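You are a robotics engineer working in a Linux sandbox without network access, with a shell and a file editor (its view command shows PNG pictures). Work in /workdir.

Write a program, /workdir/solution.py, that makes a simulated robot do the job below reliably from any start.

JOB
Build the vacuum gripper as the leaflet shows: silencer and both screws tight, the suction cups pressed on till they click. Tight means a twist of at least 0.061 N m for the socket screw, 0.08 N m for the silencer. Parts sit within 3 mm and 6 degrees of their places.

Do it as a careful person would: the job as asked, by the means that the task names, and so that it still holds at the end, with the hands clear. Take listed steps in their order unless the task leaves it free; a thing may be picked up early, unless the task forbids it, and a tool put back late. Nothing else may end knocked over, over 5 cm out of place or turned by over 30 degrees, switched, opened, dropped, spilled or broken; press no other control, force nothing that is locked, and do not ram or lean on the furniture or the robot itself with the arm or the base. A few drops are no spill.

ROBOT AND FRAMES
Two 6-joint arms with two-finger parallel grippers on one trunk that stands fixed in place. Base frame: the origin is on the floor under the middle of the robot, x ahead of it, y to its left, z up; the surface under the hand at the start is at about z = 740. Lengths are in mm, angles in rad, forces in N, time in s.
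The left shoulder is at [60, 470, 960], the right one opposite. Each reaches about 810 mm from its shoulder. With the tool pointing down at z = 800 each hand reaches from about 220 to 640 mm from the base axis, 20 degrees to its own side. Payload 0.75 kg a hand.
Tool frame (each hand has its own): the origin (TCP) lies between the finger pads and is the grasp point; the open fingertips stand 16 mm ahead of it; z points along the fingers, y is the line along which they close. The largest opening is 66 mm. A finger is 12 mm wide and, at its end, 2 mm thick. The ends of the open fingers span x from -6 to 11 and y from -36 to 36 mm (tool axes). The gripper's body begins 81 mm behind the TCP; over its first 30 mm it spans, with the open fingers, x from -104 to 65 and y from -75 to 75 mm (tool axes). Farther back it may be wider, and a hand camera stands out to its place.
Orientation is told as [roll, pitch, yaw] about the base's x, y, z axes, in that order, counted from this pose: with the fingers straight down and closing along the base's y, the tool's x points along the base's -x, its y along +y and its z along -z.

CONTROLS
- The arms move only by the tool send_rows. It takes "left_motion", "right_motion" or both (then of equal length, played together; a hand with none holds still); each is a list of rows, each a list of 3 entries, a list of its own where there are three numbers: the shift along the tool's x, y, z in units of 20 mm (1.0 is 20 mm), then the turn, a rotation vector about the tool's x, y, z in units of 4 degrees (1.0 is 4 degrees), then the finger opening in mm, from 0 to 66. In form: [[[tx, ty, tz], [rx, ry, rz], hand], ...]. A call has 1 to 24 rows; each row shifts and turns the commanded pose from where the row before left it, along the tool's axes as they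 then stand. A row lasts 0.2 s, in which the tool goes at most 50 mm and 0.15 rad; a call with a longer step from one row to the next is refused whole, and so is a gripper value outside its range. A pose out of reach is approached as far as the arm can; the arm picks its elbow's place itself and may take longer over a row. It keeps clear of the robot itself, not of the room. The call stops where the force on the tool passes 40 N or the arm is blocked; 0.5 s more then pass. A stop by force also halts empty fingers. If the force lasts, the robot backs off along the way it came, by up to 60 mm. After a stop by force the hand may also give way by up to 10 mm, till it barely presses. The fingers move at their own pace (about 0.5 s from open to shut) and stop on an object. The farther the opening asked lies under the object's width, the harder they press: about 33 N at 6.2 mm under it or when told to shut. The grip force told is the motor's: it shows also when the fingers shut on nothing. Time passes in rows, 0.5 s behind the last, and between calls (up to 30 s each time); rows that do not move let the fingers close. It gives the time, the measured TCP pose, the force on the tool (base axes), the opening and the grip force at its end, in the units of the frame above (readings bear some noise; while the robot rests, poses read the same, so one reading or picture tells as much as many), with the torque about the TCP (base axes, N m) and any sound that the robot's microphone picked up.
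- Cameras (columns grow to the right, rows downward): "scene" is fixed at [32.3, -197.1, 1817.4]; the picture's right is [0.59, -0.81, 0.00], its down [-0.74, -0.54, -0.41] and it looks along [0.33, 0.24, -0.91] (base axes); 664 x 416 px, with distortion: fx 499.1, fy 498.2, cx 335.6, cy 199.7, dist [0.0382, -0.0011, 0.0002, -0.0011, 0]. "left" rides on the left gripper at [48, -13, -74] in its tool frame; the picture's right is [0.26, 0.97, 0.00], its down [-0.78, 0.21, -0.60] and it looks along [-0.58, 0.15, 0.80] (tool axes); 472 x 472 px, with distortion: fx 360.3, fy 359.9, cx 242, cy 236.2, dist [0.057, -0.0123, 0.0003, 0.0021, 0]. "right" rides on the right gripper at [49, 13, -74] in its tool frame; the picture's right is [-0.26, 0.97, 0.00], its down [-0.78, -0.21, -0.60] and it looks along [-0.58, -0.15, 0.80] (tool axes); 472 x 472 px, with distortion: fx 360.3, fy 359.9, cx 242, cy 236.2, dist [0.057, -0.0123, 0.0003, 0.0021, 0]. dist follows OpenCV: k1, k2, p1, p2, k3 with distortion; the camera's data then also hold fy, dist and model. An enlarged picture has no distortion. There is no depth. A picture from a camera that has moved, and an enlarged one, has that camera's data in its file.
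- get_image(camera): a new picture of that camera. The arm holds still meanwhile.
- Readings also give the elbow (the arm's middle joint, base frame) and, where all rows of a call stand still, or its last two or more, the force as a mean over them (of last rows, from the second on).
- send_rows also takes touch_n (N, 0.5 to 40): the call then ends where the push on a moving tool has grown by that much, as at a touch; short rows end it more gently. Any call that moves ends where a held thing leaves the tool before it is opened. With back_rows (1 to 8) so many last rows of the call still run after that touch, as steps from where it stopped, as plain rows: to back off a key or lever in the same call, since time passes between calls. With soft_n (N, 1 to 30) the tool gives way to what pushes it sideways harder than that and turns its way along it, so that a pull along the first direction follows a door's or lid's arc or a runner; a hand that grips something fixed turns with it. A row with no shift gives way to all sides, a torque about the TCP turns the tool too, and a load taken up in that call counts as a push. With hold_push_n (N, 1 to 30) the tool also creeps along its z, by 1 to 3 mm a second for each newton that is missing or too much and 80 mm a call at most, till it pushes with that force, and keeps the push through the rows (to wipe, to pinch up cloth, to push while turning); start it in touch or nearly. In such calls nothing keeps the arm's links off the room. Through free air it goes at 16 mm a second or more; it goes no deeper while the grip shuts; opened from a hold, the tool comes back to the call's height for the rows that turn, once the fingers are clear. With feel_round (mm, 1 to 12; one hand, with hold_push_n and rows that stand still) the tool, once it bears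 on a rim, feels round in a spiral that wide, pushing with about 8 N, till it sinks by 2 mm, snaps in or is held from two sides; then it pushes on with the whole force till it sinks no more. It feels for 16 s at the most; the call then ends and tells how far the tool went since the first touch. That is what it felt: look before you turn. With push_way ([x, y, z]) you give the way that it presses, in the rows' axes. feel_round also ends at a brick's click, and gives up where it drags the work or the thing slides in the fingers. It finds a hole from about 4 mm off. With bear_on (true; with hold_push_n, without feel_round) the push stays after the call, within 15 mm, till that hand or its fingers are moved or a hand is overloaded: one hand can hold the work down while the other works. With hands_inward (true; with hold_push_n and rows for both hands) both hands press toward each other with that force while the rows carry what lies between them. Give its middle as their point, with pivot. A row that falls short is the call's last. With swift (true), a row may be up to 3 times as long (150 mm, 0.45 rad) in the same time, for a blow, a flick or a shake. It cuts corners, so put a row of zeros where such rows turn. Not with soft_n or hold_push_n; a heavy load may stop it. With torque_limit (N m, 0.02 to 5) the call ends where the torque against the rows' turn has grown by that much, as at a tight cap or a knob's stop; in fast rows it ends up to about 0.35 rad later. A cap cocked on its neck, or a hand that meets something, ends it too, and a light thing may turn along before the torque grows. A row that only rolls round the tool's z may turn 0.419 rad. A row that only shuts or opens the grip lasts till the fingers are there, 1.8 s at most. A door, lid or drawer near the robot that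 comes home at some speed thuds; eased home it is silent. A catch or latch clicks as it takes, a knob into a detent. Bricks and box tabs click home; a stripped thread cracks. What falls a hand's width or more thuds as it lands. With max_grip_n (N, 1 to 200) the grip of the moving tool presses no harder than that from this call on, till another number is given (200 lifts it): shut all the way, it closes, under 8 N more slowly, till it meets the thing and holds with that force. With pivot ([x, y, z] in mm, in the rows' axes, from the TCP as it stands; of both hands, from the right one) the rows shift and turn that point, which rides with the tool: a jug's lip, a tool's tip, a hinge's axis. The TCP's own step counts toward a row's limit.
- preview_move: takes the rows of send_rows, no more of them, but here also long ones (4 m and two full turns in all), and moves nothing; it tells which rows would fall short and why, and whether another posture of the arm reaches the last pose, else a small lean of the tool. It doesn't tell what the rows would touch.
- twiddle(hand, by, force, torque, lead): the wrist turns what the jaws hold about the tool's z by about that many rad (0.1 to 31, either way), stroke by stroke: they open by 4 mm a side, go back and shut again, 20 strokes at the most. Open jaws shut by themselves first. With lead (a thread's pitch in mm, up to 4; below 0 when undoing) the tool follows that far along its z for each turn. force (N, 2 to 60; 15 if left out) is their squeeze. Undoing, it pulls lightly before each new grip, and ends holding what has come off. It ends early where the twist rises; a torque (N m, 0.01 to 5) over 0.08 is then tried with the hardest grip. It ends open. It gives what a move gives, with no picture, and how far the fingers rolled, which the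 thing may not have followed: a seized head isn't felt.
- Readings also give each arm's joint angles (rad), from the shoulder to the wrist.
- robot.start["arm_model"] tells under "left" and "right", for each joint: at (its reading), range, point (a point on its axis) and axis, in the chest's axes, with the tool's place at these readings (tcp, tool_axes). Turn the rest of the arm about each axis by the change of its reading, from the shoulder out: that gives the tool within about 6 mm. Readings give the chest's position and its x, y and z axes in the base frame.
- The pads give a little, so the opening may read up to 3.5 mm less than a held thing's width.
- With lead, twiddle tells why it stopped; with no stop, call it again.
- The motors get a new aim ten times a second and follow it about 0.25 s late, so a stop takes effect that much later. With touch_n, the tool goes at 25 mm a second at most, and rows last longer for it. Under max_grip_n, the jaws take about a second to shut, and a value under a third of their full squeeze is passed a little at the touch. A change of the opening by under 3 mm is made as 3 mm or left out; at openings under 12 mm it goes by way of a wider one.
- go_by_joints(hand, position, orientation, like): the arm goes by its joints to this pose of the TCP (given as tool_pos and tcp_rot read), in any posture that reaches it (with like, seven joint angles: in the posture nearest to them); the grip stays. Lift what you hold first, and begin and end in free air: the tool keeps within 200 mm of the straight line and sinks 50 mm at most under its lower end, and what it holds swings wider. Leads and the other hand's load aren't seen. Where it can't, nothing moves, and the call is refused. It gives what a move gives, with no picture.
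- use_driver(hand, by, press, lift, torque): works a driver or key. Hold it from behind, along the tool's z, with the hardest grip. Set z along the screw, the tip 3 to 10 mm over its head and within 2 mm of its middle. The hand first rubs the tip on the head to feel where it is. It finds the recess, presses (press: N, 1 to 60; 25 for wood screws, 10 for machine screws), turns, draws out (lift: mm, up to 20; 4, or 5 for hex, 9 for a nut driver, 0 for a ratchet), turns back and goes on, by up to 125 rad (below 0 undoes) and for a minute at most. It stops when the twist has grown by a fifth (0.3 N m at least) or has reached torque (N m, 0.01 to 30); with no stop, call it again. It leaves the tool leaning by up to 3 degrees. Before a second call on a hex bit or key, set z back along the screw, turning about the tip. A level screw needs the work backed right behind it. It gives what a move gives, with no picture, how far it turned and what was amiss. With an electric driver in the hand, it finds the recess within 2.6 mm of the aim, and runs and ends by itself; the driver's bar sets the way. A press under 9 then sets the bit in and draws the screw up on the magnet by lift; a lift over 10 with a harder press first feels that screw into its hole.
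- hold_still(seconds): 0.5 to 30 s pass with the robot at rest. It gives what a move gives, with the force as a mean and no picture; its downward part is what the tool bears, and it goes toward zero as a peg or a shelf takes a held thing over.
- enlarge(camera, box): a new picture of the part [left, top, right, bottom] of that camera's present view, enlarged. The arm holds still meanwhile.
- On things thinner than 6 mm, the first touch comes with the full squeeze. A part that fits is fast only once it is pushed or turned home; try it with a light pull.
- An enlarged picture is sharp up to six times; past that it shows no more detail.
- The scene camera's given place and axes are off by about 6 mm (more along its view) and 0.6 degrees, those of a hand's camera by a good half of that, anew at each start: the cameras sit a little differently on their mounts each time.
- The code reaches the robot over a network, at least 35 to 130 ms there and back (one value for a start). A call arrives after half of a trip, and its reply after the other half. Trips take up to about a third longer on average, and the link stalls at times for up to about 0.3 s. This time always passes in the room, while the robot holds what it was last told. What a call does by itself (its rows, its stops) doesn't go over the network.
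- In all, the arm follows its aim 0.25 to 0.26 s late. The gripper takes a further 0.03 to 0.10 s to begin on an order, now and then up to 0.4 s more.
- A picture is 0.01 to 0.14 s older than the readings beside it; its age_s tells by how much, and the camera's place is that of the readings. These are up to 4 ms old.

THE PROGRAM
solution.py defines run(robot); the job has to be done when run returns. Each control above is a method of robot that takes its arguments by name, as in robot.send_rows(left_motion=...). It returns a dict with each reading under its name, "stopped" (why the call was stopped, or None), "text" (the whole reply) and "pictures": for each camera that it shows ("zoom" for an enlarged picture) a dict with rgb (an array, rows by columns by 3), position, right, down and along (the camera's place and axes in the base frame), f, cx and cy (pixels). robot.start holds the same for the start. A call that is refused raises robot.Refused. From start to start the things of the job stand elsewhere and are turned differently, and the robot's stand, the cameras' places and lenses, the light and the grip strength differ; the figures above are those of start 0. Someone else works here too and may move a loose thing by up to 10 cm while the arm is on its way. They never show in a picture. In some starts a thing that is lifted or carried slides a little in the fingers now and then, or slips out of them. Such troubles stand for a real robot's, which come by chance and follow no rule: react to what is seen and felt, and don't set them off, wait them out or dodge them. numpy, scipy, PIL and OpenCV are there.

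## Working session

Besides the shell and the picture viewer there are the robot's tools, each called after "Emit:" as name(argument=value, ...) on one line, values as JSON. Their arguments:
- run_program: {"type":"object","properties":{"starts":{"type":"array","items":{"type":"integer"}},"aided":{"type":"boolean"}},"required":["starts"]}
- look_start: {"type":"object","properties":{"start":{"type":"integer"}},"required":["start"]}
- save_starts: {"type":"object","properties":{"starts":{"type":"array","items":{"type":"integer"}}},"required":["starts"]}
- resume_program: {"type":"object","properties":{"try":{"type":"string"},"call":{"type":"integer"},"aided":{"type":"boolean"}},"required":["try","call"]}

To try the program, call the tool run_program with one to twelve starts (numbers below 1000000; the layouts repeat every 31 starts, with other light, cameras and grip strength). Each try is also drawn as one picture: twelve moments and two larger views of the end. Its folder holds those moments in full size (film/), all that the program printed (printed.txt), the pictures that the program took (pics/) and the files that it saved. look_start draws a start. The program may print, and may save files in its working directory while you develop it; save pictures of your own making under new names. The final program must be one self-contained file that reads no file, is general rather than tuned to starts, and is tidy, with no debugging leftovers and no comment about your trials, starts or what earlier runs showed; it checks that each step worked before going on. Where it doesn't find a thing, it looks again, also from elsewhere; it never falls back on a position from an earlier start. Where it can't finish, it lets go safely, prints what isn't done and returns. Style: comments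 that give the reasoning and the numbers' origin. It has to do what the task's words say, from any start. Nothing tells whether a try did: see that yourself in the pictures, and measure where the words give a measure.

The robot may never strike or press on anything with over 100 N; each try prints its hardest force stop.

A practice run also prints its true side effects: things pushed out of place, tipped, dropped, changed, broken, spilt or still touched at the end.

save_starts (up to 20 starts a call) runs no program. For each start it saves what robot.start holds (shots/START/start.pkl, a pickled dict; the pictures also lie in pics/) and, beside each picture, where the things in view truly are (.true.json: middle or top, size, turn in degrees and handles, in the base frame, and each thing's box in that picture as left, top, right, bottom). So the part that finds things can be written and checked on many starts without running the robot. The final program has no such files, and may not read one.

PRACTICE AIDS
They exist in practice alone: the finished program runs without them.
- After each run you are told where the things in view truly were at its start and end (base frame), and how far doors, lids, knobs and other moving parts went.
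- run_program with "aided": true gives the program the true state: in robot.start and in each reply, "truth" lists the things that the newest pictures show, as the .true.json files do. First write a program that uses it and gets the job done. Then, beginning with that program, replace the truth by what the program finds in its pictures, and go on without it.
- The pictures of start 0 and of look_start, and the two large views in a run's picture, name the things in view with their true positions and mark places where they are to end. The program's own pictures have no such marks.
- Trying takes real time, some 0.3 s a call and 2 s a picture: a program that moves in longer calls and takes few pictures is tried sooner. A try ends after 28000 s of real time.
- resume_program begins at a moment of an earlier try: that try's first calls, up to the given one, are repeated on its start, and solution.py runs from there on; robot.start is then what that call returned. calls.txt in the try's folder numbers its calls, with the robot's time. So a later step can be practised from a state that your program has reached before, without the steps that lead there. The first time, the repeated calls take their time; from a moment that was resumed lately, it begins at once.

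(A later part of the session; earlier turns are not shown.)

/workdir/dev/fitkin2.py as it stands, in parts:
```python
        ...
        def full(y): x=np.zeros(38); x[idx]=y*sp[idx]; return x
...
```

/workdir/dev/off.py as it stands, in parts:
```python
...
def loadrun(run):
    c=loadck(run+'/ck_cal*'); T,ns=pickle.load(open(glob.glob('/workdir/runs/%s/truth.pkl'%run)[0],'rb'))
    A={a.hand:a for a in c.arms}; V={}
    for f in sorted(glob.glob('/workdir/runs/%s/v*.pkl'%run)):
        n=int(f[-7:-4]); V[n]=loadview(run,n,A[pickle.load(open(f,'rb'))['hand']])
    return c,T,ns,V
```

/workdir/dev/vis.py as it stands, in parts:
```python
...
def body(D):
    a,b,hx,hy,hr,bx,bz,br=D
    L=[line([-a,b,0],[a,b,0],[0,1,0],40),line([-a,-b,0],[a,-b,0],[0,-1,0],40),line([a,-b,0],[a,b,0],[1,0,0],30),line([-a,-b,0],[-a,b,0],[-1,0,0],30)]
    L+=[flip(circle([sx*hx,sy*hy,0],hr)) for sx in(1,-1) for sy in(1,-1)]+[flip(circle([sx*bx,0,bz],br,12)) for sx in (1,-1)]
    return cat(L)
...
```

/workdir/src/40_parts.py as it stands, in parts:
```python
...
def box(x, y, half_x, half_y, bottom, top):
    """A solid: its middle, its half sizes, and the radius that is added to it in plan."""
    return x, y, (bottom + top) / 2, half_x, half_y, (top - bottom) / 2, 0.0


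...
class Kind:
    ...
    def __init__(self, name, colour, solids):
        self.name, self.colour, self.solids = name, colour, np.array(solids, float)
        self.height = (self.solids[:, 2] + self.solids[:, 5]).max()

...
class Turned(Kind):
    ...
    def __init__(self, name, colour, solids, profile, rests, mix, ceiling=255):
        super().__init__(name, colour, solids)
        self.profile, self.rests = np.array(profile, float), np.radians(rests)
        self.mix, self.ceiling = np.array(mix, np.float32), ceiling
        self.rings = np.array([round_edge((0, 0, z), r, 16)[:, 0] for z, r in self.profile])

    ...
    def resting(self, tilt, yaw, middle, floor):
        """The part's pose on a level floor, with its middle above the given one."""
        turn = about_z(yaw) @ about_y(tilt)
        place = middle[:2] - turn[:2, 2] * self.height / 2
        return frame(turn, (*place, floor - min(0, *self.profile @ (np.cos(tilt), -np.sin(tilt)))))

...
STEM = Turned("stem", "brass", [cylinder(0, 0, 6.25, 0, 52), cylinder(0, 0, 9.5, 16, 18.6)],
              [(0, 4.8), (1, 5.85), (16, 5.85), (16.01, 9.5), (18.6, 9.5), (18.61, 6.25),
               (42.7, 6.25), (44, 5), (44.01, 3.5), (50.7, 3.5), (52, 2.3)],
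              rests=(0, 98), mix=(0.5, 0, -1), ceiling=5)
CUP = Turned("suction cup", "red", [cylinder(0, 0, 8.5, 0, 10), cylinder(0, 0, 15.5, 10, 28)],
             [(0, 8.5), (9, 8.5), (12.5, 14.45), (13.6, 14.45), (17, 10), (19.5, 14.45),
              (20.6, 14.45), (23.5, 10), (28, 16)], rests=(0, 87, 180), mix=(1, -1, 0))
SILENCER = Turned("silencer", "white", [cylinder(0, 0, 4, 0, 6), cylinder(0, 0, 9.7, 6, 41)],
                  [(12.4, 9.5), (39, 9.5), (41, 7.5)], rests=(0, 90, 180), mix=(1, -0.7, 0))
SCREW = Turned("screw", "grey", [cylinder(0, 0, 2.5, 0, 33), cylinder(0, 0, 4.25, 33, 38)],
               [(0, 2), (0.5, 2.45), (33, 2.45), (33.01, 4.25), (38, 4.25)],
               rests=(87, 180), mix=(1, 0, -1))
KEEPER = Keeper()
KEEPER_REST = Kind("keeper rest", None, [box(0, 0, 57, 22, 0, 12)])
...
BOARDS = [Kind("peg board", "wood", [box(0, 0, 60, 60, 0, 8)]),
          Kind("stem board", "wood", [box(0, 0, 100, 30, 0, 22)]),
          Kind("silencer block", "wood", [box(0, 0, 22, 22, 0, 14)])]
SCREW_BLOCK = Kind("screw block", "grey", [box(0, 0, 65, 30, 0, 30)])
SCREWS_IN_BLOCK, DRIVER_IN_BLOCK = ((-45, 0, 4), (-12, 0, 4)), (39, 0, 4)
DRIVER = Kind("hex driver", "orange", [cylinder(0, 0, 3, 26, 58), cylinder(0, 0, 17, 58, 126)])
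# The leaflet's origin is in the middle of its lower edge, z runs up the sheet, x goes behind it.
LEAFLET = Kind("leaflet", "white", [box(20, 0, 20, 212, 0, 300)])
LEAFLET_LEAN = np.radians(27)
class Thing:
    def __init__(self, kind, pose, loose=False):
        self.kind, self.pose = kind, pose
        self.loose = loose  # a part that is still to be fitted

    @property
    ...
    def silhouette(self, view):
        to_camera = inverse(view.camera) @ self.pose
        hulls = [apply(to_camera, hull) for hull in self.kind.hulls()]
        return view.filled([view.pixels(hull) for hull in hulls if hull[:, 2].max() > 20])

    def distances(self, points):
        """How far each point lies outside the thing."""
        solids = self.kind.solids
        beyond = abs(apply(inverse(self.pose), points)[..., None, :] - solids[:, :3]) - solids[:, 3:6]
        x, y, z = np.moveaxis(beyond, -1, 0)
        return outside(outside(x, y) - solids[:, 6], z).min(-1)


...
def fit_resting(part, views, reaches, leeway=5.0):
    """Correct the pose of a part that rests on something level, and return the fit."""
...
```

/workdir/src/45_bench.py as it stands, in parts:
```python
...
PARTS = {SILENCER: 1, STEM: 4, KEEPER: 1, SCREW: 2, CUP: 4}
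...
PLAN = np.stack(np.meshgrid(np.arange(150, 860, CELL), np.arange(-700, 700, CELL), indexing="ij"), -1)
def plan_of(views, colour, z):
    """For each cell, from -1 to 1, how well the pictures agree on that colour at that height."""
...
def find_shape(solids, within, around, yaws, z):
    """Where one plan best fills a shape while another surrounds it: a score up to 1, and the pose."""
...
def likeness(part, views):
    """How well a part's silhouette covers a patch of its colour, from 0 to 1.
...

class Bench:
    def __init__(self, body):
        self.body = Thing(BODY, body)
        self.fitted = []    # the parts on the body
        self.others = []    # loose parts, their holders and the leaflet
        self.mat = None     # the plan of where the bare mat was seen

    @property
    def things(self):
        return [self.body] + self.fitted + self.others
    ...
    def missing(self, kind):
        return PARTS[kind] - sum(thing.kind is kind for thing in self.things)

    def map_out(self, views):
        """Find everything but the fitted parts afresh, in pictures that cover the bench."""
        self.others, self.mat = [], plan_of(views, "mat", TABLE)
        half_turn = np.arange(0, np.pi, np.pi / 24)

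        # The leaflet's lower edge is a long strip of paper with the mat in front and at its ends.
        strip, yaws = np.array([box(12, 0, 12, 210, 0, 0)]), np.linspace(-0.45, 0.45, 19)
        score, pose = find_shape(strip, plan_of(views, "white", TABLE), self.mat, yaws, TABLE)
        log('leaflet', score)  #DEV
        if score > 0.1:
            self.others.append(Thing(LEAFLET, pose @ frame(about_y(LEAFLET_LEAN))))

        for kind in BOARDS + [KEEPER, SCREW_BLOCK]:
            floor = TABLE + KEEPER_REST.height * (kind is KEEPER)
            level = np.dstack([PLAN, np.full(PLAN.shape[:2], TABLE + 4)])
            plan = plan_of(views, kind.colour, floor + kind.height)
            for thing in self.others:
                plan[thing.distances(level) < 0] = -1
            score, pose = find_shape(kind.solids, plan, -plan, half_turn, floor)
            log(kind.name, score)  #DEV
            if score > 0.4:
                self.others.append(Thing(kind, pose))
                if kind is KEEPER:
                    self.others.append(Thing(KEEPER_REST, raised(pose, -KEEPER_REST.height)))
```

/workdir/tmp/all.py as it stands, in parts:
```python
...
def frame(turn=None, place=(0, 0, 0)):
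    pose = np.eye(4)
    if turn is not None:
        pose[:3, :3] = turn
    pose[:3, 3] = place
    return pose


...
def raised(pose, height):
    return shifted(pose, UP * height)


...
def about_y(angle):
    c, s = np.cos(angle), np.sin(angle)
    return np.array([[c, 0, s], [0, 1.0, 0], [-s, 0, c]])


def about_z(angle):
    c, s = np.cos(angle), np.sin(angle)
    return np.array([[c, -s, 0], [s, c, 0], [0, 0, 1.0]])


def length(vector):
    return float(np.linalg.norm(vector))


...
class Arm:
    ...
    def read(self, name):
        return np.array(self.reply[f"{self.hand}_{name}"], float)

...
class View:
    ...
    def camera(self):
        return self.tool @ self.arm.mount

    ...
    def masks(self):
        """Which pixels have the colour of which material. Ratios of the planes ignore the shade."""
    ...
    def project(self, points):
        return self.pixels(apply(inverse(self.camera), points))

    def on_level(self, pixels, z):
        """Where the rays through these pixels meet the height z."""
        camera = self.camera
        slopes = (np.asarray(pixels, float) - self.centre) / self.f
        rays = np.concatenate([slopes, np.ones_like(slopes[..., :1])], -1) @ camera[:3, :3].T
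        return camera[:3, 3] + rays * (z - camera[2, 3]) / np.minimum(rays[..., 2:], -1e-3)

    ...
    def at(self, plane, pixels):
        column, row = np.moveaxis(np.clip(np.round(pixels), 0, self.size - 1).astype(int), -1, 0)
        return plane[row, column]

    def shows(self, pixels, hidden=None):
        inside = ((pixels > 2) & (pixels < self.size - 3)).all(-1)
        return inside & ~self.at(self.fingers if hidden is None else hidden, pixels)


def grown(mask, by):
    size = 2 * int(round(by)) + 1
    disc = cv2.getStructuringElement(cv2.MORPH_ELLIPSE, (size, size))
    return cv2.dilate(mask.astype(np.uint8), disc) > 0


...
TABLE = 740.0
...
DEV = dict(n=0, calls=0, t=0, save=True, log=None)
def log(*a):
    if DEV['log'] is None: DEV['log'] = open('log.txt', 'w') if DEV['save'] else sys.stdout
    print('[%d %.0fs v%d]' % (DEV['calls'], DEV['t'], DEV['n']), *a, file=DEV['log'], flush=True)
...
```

```bash
cd /workdir
python3 - <<'E'
p='/workdir/src/45_bench.py'; s=open(p).read()
s=s[:s.index("    def map_out")]+'''    def floor_at(self, place):
        """The height of whatever a part at this place could stand on."""
        heights = np.arange(TABLE + 0.25, TABLE + 35, 0.5)
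        column = np.c_[np.tile(place[:2], (len(heights), 1)), heights]
        holders = [thing for thing in self.others if thing.kind in HOLDERS]
        inside = np.any([thing.distances(column) < 0 for thing in holders] + [heights < 0], 0)
        return heights[inside].max(initial=TABLE - 0.25) + 0.25

    def map_out(self, views):
        """Find everything but the fitted parts afresh, in pictures that cover the bench."""
        self.others, self.mat = [], plan_of(views, "mat", TABLE)
        bare = cv2.erode(np.uint8(self.mat > 0.5), np.ones((15, 15), np.uint8)) > 0
        self.border = cv2.convexHull(np.float32(PLAN[bare]))

        # The leaflet's lower edge is a long strip of paper, with the mat in front and at its ends.
        paper = plan_of(views, "white", TABLE)
        paper[PLAN[..., 0] < self.body.pose[0, 3]] = -1
        score, pose = find_shape(np.array([box(12, 0, 12, 210, 0, 0)]), paper, self.mat,
                                 np.linspace(-0.45, 0.45, 19), TABLE)
        log('leaflet', score)  #DEV
        if score > 0.15:
            self.others.append(Thing(LEAFLET, pose @ frame(about_y(LEAFLET_LEAN))))

        for kind in BOARDS:
            self.find_flat(kind, views, [TABLE])
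        if block := self.find_flat(SCREW_BLOCK, views, [TABLE]):
            # The driver's handle tells which end of the block is which.
            ends = [block.pose @ frame(about_z(yaw)) for yaw in (0, np.pi)]
            block.pose = max(ends, key=lambda end: likeness(Thing(DRIVER, end @ DRIVER_IN_BLOCK), views))
            self.others.append(Thing(DRIVER, block.pose @ DRIVER_IN_BLOCK))
            self.others += [Thing(SCREW, block.pose @ SCREWS_IN_BLOCK[i]) for i in self.screws_in_block]
        if self.missing(KEEPER):
            keeper = self.find_flat(KEEPER, views, [TABLE + KEEPER_REST.height, TABLE])
            if keeper and keeper.pose[2, 3] > TABLE:
                self.others.append(Thing(KEEPER_REST, raised(keeper.pose, -KEEPER_REST.height)))
        self.take_stock(views)

    def find_flat(self, kind, views, floors):
        """Find a flat-topped thing by its plan, among those cells that nothing else has taken."""
        level = np.dstack([PLAN, np.full(PLAN.shape[:2], TABLE + 4)])
        taken = np.any([thing.distances(level) < 0 for thing in self.things], 0)
        finds = []
        for floor in floors:
            plan = plan_of(views, kind.colour, floor + kind.height)
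            plan[taken] = -1
            finds.append(find_shape(kind.solids, plan, -plan, np.arange(0, np.pi, np.pi / 24), floor))
        score, pose = max(finds, key=lambda find: find[0])
        log(kind.name, score)  #DEV
        if score < 0.55:
            return None
        self.others.append(Thing(kind, pose))
        return self.others[-1]

    def take_stock(self, views):
        """Forget round parts that are gone and find new ones; tell whether anything has changed."""
        before = list(self.others)
        self.others = [thing for thing in before if not is_gone(thing, views)]
        for kind in (CUP, STEM, SILENCER, SCREW):
            finds = []
            for _, view, pixel in self.patches(kind, views) if self.missing(kind) > 0 else []:
                if not any(view.at(grown(part.silhouette(view), 3), pixel) for _, part in finds):
                    score, part = self.recognise(kind, views, view, pixel)
                    log('  candidate', kind.name, part.middle, part.pose[2, 2], score)  #DEV
                    if score > 0.6:
                        finds.append((score, part))
            finds.sort(key=lambda find: -find[0])
            self.others += [part for _, part in finds[:self.missing(kind)]]
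        return self.others != before

    def patches(self, kind, views):
        """The middles of patches of a part's colour and size that no known thing accounts for."""
        found = []
        side_area = 2 * (2 * kind.solids[:, 5] * kind.solids[:, 6]).sum()
        for view in views:
            mask = view.masks[kind.colour].copy()
            for thing in self.things:
                if thing.kind is kind or thing.kind in (LEAFLET, KEEPER, SCREW_BLOCK, DRIVER):
                    mask &= ~grown(thing.silhouette(view), 4)
            mask = cv2.morphologyEx(np.uint8(mask), cv2.MORPH_OPEN, np.ones((3, 3), np.uint8))
            _, _, stats, middles = cv2.connectedComponentsWithStats(mask)
            for size, pixel in zip(stats[1:, cv2.CC_STAT_AREA], middles[1:]):
                place = view.on_level(pixel, TABLE + 15)
                distance = length(place - view.camera[:3, 3])
                on_mat = cv2.pointPolygonTest(self.border, (place[0], place[1]), True) > -35
                if on_mat and distance < 600 and 0.2 < size * (distance / view.f) ** 2 / side_area < 2.5:
                    found.append((distance, view, pixel))
        return sorted(found, key=lambda patch: patch[0])

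    def recognise(self, kind, views, view, pixel):
        """Try each way in which a part can rest at a pixel of one view: the best score and part."""
        place = view.on_level(pixel, TABLE + 15)
        views = [other for other in views if other.shows(other.project(place))]
        views = sorted(views, key=lambda other: length(other.camera[:3, 3] - place))[:4] or [view]
        finds = []
        for tilt in kind.rests:
            parts = []
            for yaw in np.arange(0, 2 * np.pi, np.pi / 8) if np.sin(tilt) > 0.5 else [0]:
                part = Thing(kind, kind.resting(tilt, yaw, place, TABLE))
                for _ in range(2):
                    middle = view.on_level(pixel, part.middle[2])
                    part.pose = kind.resting(tilt, yaw, middle, self.floor_at(middle))
                parts.append(part)
            for part in sorted(parts, key=lambda part: -likeness(part, [view]))[:4]:
                fit_resting(part, views, (6, 4, 2, 1))
                finds.append((likeness(part, views), part))
        return max(finds, key=lambda find: find[0])


'''
s=s.replace('''class Bench:
''','''def is_gone(thing, views):
    """Whether bare mat now shows where a round part was."""
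    if isinstance(thing.kind, Turned):
        for view in views:
            shape = thing.silhouette(view)
            if (shape & view.masks["mat"]).sum() > 0.6 * shape.sum() > 60:
                return True
    return False


class Bench:
''').replace('''        self.mat = None     # the plan of where the bare mat was seen
''','''        self.mat = None     # the plan of where the bare mat was seen
        self.border = None  # a polygon just inside the mat's edge
        self.screws_in_block = [0, 1]
''')
open(p,'w').write(s)
p='/workdir/src/40_parts.py'; s=open(p).read()
s=s.replace("SCREWS_IN_BLOCK, DRIVER_IN_BLOCK = ((-45, 0, 4), (-12, 0, 4)), (39, 0, 4)\n","""HOLDERS = BOARDS + [KEEPER_REST, SCREW_BLOCK]
SCREWS_IN_BLOCK = [frame(place=(x, 0, 4)) for x in (-45, -12)]
DRIVER_IN_BLOCK = frame(place=(39, 0, 4))
""").replace('''    def __init__(self, kind, pose, loose=False):
        self.kind, self.pose = kind, pose
        self.loose = loose  # a part that is still to be fitted
''','''    def __init__(self, kind, pose):
        self.kind, self.pose = kind, pose
''')
open(p,'w').write(s)
E
cat > dev/tmap.py <<'E'
exec(open('/workdir/dev/off.py').read())
NM={'stem':'brass stem','screw':'socket screw'}
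for run in sys.argv[1:]:
    c,T,ns,V=loadrun(run); views=[V[n] for n in ns]
    L=[]; log=lambda *a:L.append(a)
    t0=time.time(); b=Bench(c.body); b.map_out(views); print(run,'%.1fs'%(time.time()-t0),' '.join('%s:%.2f'%(a[1][:3] if len(a)>2 else '',a[-1]) for a in L),{k.name:b.missing(k) for k in PARTS if b.missing(k)})
    E=[]
    for t in b.others:
        u=sorted([u for u in T if u['name']==NM.get(t.kind.name,t.kind.name)],key=lambda u:length(u['centre']-t.middle))
        if u:
            u=u[0]; y=np.radians(u['yaw']); e=t.middle-u['centre']
            if t.kind is LEAFLET: y+=np.pi/2; e=(t.pose[:3,3]-u['centre']+96*about_z(y)[:,0])*[1,1,0]
            elif abs(np.degrees(np.arccos(t.pose[2,2]))-u['tilt'])>5: e[2]=99
            E.append((t.kind.name,e))
    m=np.median([e for _,e in E],0); print('   ',m,*[(n,e-m) for n,e in E if length(e-m)>4])
    pickle.dump((c.body,[(t.kind.name,t.pose) for t in b.others],b.mat,b.border),open('/workdir/tmp/bench_%s.pkl'%run.split('start')[1],'wb'))
E
python3 dev/tmap.py 023_start{0,3,5,7} & python3 dev/tmap.py 023_start{11,15,21,30}; wait
```

```text
023_start11 26.3s :0.37 :0.89 :0.77 :0.78 :0.83 :0.78 suc:0.98 suc:0.95 suc:0.97 suc:0.94 ste:0.90 ste:0.89 ste:0.88 ste:0.85 sil:0.50 sil:0.49 sil:0.46 sil:0.45 sil:0.50 sil:0.30 sil:0.83 sil:0.35 sil:0.31 sil:0.44 sil:0.70 sil:0.41 sil:0.30 sil:0.62 sil:0.27 {}
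    [0.   0.24 0.  ]
023_start15 33.0s :0.36 :0.80 :0.71 :0.73 :0.87 :0.76 suc:0.98 suc:0.94 suc:0.94 suc:0.97 ste:0.56 ste:0.36 ste:0.30 ste:0.54 ste:0.89 ste:0.93 ste:0.81 ste:0.86 sil:0.28 sil:0.40 sil:0.45 sil:0.47 sil:0.17 sil:0.40 sil:0.92 sil:0.34 sil:0.30 sil:0.45 sil:0.36 sil:0.44 sil:0.12 sil:0.43 sil:0.55 sil:0.40 sil:0.35 sil:0.38 sil:0.35 {}
    [ 5.   -4.01  0.  ]
023_start21 27.1s :0.37 :0.66 :0.76 :0.77 :0.84 :0.77 suc:0.99 suc:0.97 suc:0.65 suc:0.96 ste:0.92 ste:0.90 ste:0.82 ste:0.86 sil:0.47 sil:0.28 sil:0.34 sil:0.97 sil:0.30 sil:0.38 sil:0.25 sil:0.30 sil:0.37 sil:0.30 sil:0.59 sil:0.44 sil:0.33 sil:0.65 sil:0.34 sil:0.62 sil:0.34 {}
    [2. 2. 0.] ('leaflet', array([ 0.54,  4.33, -0.  ])) ('stem board', array([-4., -1.,  0.])) ('suction cup', array([12.93,  2.7 , 99.  ]))
023_start30 26.0s :0.37 :0.80 :0.71 :0.74 :0.87 :0.74 suc:0.93 suc:0.96 suc:0.98 suc:0.96 ste:0.90 ste:0.83 ste:0.80 ste:0.78 sil:0.33 sil:0.36 sil:0.28 sil:0.34 sil:0.39 sil:0.94 sil:0.37 sil:0.38 sil:0.53 sil:0.14 sil:0.36 sil:0.22 sil:0.28 sil:0.34 sil:0.32 sil:0.57 {}
    [ 4.16 -0.04  0.  ]
023_start0 31.1s :0.39 :0.88 :0.77 :0.77 :0.85 :0.80 suc:0.52 suc:0.69 suc:0.97 suc:0.97 suc:0.98 ste:0.21 ste:0.90 ste:0.84 ste:0.85 ste:0.86 sil:0.44 sil:0.16 sil:0.46 sil:0.28 sil:0.34 sil:0.40 sil:0.97 sil:0.17 sil:0.43 sil:0.72 sil:0.58 sil:0.43 sil:0.67 sil:0.43 sil:0.60 sil:0.02 sil:0.01 sil:0.61 sil:0.27 {}
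    [0.23 1.97 0.  ] ('suction cup', array([ 8.43, -9.45, 99.  ]))
023_start3 31.8s :0.37 :0.89 :0.82 :0.80 :0.81 :0.80 suc:0.96 suc:0.95 suc:0.78 suc:0.97 ste:0.96 ste:0.86 ste:0.76 ste:0.87 sil:0.29 sil:0.49 sil:0.46 sil:0.31 sil:0.54 sil:0.61 sil:0.50 sil:0.58 sil:0.52 sil:0.91 sil:0.42 sil:0.55 sil:0.59 sil:0.32 sil:0.65 sil:0.56 sil:0.15 sil:0.66 sil:0.57 sil:0.07 sil:0.05 sil:0.63 {}
    [10.3   1.92  0.  ] ('suction cup', array([ 5.85,  1.38, 99.  ]))
023_start5 31.1s :0.37 :0.87 :0.83 :0.74 :0.85 :0.77 suc:0.97 suc:0.81 suc:0.97 suc:0.98 ste:0.89 ste:0.87 ste:0.85 ste:0.57 ste:0.87 sil:0.30 sil:0.30 sil:0.32 sil:0.30 sil:0.32 sil:0.21 sil:0.57 sil:0.94 sil:0.35 sil:0.32 sil:0.28 sil:0.29 sil:0.29 sil:0.59 sil:0.29 sil:0.62 sil:0.36 {}
    [-3.46 -2.42  0.  ] ('suction cup', array([4.2 , 0.15, 0.01]))
023_start7 25.9s :0.37 :0.84 :0.81 :0.74 :0.85 :0.77 suc:0.96 suc:0.94 suc:0.73 suc:0.95 ste:0.92 ste:0.90 ste:0.90 ste:0.75 sil:0.47 sil:0.48 sil:0.95 sil:0.30 sil:0.37 sil:0.09 sil:0.46 sil:0.26 sil:0.71 sil:0.39 sil:0.54 sil:0.73 sil:0.50 sil:0.42 sil:0.64 sil:0.25 sil:0.59 sil:0.49 sil:0.61 sil:0.28 sil:0.55 sil:0.56 {}
    [-1.35 -2.32  0.  ] ('suction cup', array([ 7.03, -0.54, 99.  ]))
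```

```bash
cd /workdir; python3 - <<'E'
p='/workdir/src/45_bench.py'; s=open(p).read()
s=s.replace('''                if not any(view.at(grown(part.silhouette(view), 3), pixel) for _, part in finds):
                    score, part = self.recognise(kind, views, view, pixel)
                    log('  candidate', kind.name, part.middle, part.pose[2, 2], score)  #DEV
                    if score > 0.6:
                        finds.append((score, part))
            finds.sort(key=lambda find: -find[0])
            self.others += [part for _, part in finds[:self.missing(kind)]]
''','''                sure = [part for score, part in finds if score > 0.8]
                if len(sure) >= self.missing(kind):
                    break
                if not any(view.at(grown(part.silhouette(view), 3), pixel) for part in sure):
                    finds.append(self.recognise(kind, views, view, pixel))
                    log('  candidate', kind.name, finds[-1][1].middle, finds[-1][1].pose[2, 2], finds[-1][0])  #DEV
            for score, part in sorted(finds, key=lambda find: -find[0]):
                is_apart = all(thing.distances(part.middle) > 3 for thing in self.things
                               if thing.kind not in HOLDERS)
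                if score > 0.6 and is_apart and self.missing(kind) > 0:
                    self.others.append(part)
''').replace('''                fit_resting(part, views, (6, 4, 2, 1))
                finds.append((likeness(part, views), part))
''','''                fit = fit_resting(part, views, (8, 5, 3, 1.5))
                finds.append((likeness(part, views) * min(0.4 + 0.75 * fit.share, 1), part))
''').replace("[view]))[:4]:","[view]))[:3]:")
open(p,'w').write(s)
E
python3 dev/tmap.py 023_start{0,3,5,7} & python3 dev/tmap.py 023_start{11,15,21,30}; wait;  python3 -m cProfile -s tottime dev/tmap.py 023_start7 | head -20 | cut -c1-150
```

```text
023_start0 26.5s :0.39 :0.88 :0.77 :0.77 :0.85 :0.80 suc:0.25 suc:0.41 suc:0.99 suc:0.97 suc:0.92 suc:0.98 ste:0.09 ste:0.86 ste:0.70 ste:0.72 ste:0.73 ste:0.71 ste:0.78 ste:0.72 ste:0.79 ste:0.78 ste:0.71 ste:0.71 sil:0.24 sil:0.07 sil:0.21 sil:0.12 sil:0.17 sil:0.16 sil:0.97 {}
    [0.22 1.97 0.  ]
023_start3 43.0s :0.37 :0.89 :0.82 :0.80 :0.81 :0.80 suc:0.96 suc:0.79 suc:0.37 suc:0.77 suc:0.85 suc:0.76 suc:0.77 suc:0.78 suc:0.86 suc:0.34 suc:0.77 suc:0.38 suc:0.77 ste:0.95 ste:0.68 ste:0.66 ste:0.68 ste:0.67 ste:0.51 ste:0.71 ste:0.82 ste:0.52 ste:0.72 ste:0.52 ste:0.52 ste:0.70 ste:0.71 ste:0.70 sil:0.12 sil:0.23 sil:0.25 sil:0.13 sil:0.22 sil:0.24 sil:0.22 sil:0.23 sil:0.25 sil:0.78 sil:0.22 sil:0.24 sil:0.24 sil:0.14 sil:0.35 sil:0.23 sil:0.07 sil:0.40 sil:0.30 sil:0.35 sil:0.03 sil:0.03 sil:0.34 sil:0.29 {'stem': 1}
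    [10.3   1.59  0.  ]
023_start5 27.3s :0.37 :0.87 :0.83 :0.74 :0.85 :0.77 suc:0.92 suc:0.98 suc:0.97 suc:0.98 ste:0.84 ste:0.78 ste:0.71 ste:0.72 ste:0.34 ste:0.74 ste:0.74 ste:0.66 ste:0.33 ste:0.78 ste:0.66 ste:0.78 ste:0.24 ste:0.74 ste:0.67 sil:0.14 sil:0.15 sil:0.13 sil:0.13 sil:0.15 sil:0.09 sil:0.26 sil:0.94 {}
    [-3.59 -2.44  0.  ]
023_start7 27.6s :0.37 :0.84 :0.81 :0.74 :0.85 :0.77 suc:0.63 suc:0.70 suc:0.44 suc:0.80 suc:0.63 suc:0.64 suc:0.64 suc:0.63 suc:0.63 suc:0.63 suc:0.63 suc:0.70 ste:0.88 ste:0.88 ste:0.84 ste:0.54 ste:0.54 ste:0.54 ste:0.54 ste:0.54 ste:0.54 sil:0.21 sil:0.23 sil:0.95 {'stem': 1}
    [-1.44 -2.41  0.  ]
023_start11 30.7s :0.37 :0.89 :0.77 :0.78 :0.83 :0.78 suc:0.95 suc:0.83 suc:0.97 suc:0.75 suc:0.75 suc:0.75 ste:0.89 ste:0.87 ste:0.88 ste:0.83 sil:0.26 sil:0.20 sil:0.20 sil:0.21 sil:0.24 sil:0.13 sil:0.65 sil:0.78 sil:0.78 sil:0.65 sil:0.15 sil:0.15 sil:0.18 sil:0.65 sil:0.65 sil:0.37 sil:0.77 sil:0.17 sil:0.78 sil:0.65 sil:0.14 sil:0.78 sil:0.33 sil:0.12 {}
    [0.   0.23 0.  ]
023_start15 29.3s :0.36 :0.80 :0.71 :0.73 :0.87 :0.76 suc:0.98 suc:0.68 suc:0.67 suc:0.89 suc:0.66 suc:0.68 ste:0.85 ste:0.21 ste:0.15 ste:0.93 ste:0.69 ste:0.76 ste:0.66 ste:0.75 ste:0.76 ste:0.78 ste:0.75 ste:0.77 ste:0.77 ste:0.77 ste:0.78 ste:0.77 ste:0.77 ste:0.77 sil:0.12 sil:0.19 sil:0.21 sil:0.19 sil:0.06 sil:0.22 sil:0.90 {}
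    [ 5.   -4.01  0.  ]
023_start21 27.1s :0.37 :0.66 :0.76 :0.77 :0.84 :0.77 suc:0.99 suc:0.97 suc:0.32 suc:0.87 suc:0.46 suc:0.95 ste:0.92 ste:0.68 ste:0.64 ste:0.64 ste:0.74 ste:0.75 ste:0.63 ste:0.69 ste:0.68 ste:0.69 ste:0.77 ste:0.71 ste:0.75 ste:0.69 ste:0.69 ste:0.77 ste:0.68 ste:0.32 ste:0.64 sil:0.21 sil:0.13 sil:0.17 sil:0.96 {}
    [2. 2. 0.] ('leaflet', array([ 0.54,  4.33, -0.  ])) ('stem board', array([-4., -1.,  0.]))
023_start30 37.6s :0.37 :0.80 :0.71 :0.74 :0.87 :0.74 suc:0.75 suc:0.72 suc:0.98 suc:0.81 suc:0.72 suc:0.74 suc:0.72 suc:0.74 suc:0.72 suc:0.74 suc:0.16 suc:0.73 suc:0.71 suc:0.72 suc:0.74 suc:0.74 suc:0.74 suc:0.72 suc:0.74 ste:0.90 ste:0.73 ste:0.75 ste:0.75 ste:0.75 ste:0.60 ste:0.75 ste:0.59 ste:0.20 ste:0.61 ste:0.75 ste:0.60 ste:0.61 sil:0.16 sil:0.16 sil:0.16 sil:0.15 sil:0.17 sil:0.90 {}
    [ 4.18 -0.02  0.  ]
023_start7 22.1s :0.37 :0.84 :0.81 :0.74 :0.85 :0.77 suc:0.63 suc:0.70 suc:0.44 suc:0.80 suc:0.63 suc:0.64 suc:0.64 suc:0.63 suc:0.63 suc:0.63 suc:0.6
    [-1.44 -2.41  0.  ]
         6492708 function calls (6474977 primitive calls) in 22.607 seconds

   Ordered by: internal time

   ncalls  tottime  percall  cumtime  percall filename:lineno(function)
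      452    4.214    0.009    4.214    0.009 {filter2D}
   202010    3.249    0.000    3.249    0.000 {method 'reduce' of 'numpy.ufunc' objects}
     2170    1.678    0.001    7.519    0.003 all.py:748(outline)
   164555    1.271    0.000    2.720    0.000 _linalg.py:2623(norm)
    50428    1.102    0.000    1.102    0.000 all.py:423(pixels)
     1689    0.782    0.000    0.782    0.000 {dilate}
    58028    0.781    0.000    0.846    0.000 all.py:38(apply)
      434    0.574    0.001    0.574    0.001 {imwrite}
      460    0.524    0.001    0.983    0.002 all.py:402(colours)
    14240    0.384    0.000    1.264    0.000 all.py:462(straight_edge)
        8    0.369    0.046    2.758    0.345 all.py:881(plan_of)
   128350    0.365    0.000    1.045    0.000 all.py:77(unit)
     8966    0.363    0.000    0.363    0.000 all.py:847(outside)
```

```bash
cd /workdir; sed -i 's/min(0.4 + 0.75 \* fit.share, 1)/min(0.6 + fit.share, 1)/' src/45_bench.py; python3 dev/tmap.py 023_start{0,3,5,7} & python3 dev/tmap.py 023_start{11,15,21,30}; wait
```

```text
023_start11 19.8s :0.37 :0.89 :0.77 :0.78 :0.83 :0.78 suc:0.98 suc:0.94 suc:0.97 suc:0.94 ste:0.89 ste:0.89 ste:0.88 ste:0.86 sil:0.38 sil:0.30 sil:0.30 sil:0.31 sil:0.36 sil:0.20 sil:0.83 {}
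    [0.   0.23 0.  ]
023_start15 21.1s :0.36 :0.80 :0.71 :0.73 :0.87 :0.76 suc:0.98 suc:0.94 suc:0.93 suc:0.97 ste:0.89 ste:0.30 ste:0.22 ste:0.93 ste:0.81 ste:0.87 sil:0.18 sil:0.27 sil:0.31 sil:0.27 sil:0.08 sil:0.32 sil:0.91 {}
    [ 5.   -4.01  0.  ]
023_start21 21.1s :0.37 :0.66 :0.76 :0.77 :0.84 :0.77 suc:0.99 suc:0.97 suc:0.46 suc:0.96 suc:0.66 suc:0.95 ste:0.92 ste:0.90 ste:0.82 ste:0.86 sil:0.32 sil:0.19 sil:0.25 sil:0.96 {}
    [2. 2. 0.] ('leaflet', array([ 0.54,  4.33, -0.  ])) ('stem board', array([-4., -1.,  0.]))
023_start30 17.6s :0.37 :0.80 :0.71 :0.74 :0.87 :0.74 suc:0.94 suc:0.96 suc:0.98 suc:0.96 ste:0.90 ste:0.83 ste:0.80 ste:0.78 ste:0.78 sil:0.23 sil:0.24 sil:0.24 sil:0.22 sil:0.25 sil:0.94 {}
    [ 4.18 -0.02  0.  ]
023_start0 23.9s :0.39 :0.88 :0.77 :0.77 :0.85 :0.80 suc:0.37 suc:0.59 suc:0.99 suc:0.97 suc:0.97 suc:0.98 ste:0.13 ste:0.91 ste:0.84 ste:0.86 ste:0.85 sil:0.35 sil:0.10 sil:0.31 sil:0.18 sil:0.25 sil:0.23 sil:0.97 {}
    [0.22 1.97 0.  ]
023_start3 24.5s :0.37 :0.89 :0.82 :0.80 :0.81 :0.80 suc:0.96 suc:0.95 suc:0.55 suc:0.96 suc:0.95 ste:0.95 ste:0.86 ste:0.74 ste:0.87 ste:0.74 ste:0.75 ste:0.74 sil:0.18 sil:0.33 sil:0.37 sil:0.20 sil:0.32 sil:0.37 sil:0.32 sil:0.35 sil:0.37 sil:0.92 {}
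    [10.28  1.74  0.  ]
023_start5 19.7s :0.37 :0.87 :0.83 :0.74 :0.85 :0.77 suc:0.97 suc:0.98 suc:0.97 suc:0.98 ste:0.90 ste:0.88 ste:0.85 ste:0.49 ste:0.87 sil:0.20 sil:0.22 sil:0.20 sil:0.19 sil:0.22 sil:0.13 sil:0.38 sil:0.94 {}
    [-3.59 -2.44  0.  ]
023_start7 16.5s :0.37 :0.84 :0.81 :0.74 :0.85 :0.77 suc:0.91 suc:0.95 suc:0.93 suc:0.90 ste:0.92 ste:0.90 ste:0.89 ste:0.75 ste:0.75 ste:0.75 ste:0.75 ste:0.75 ste:0.75 sil:0.31 sil:0.33 sil:0.95 {}
    [-1.35 -2.33  0.  ]
```

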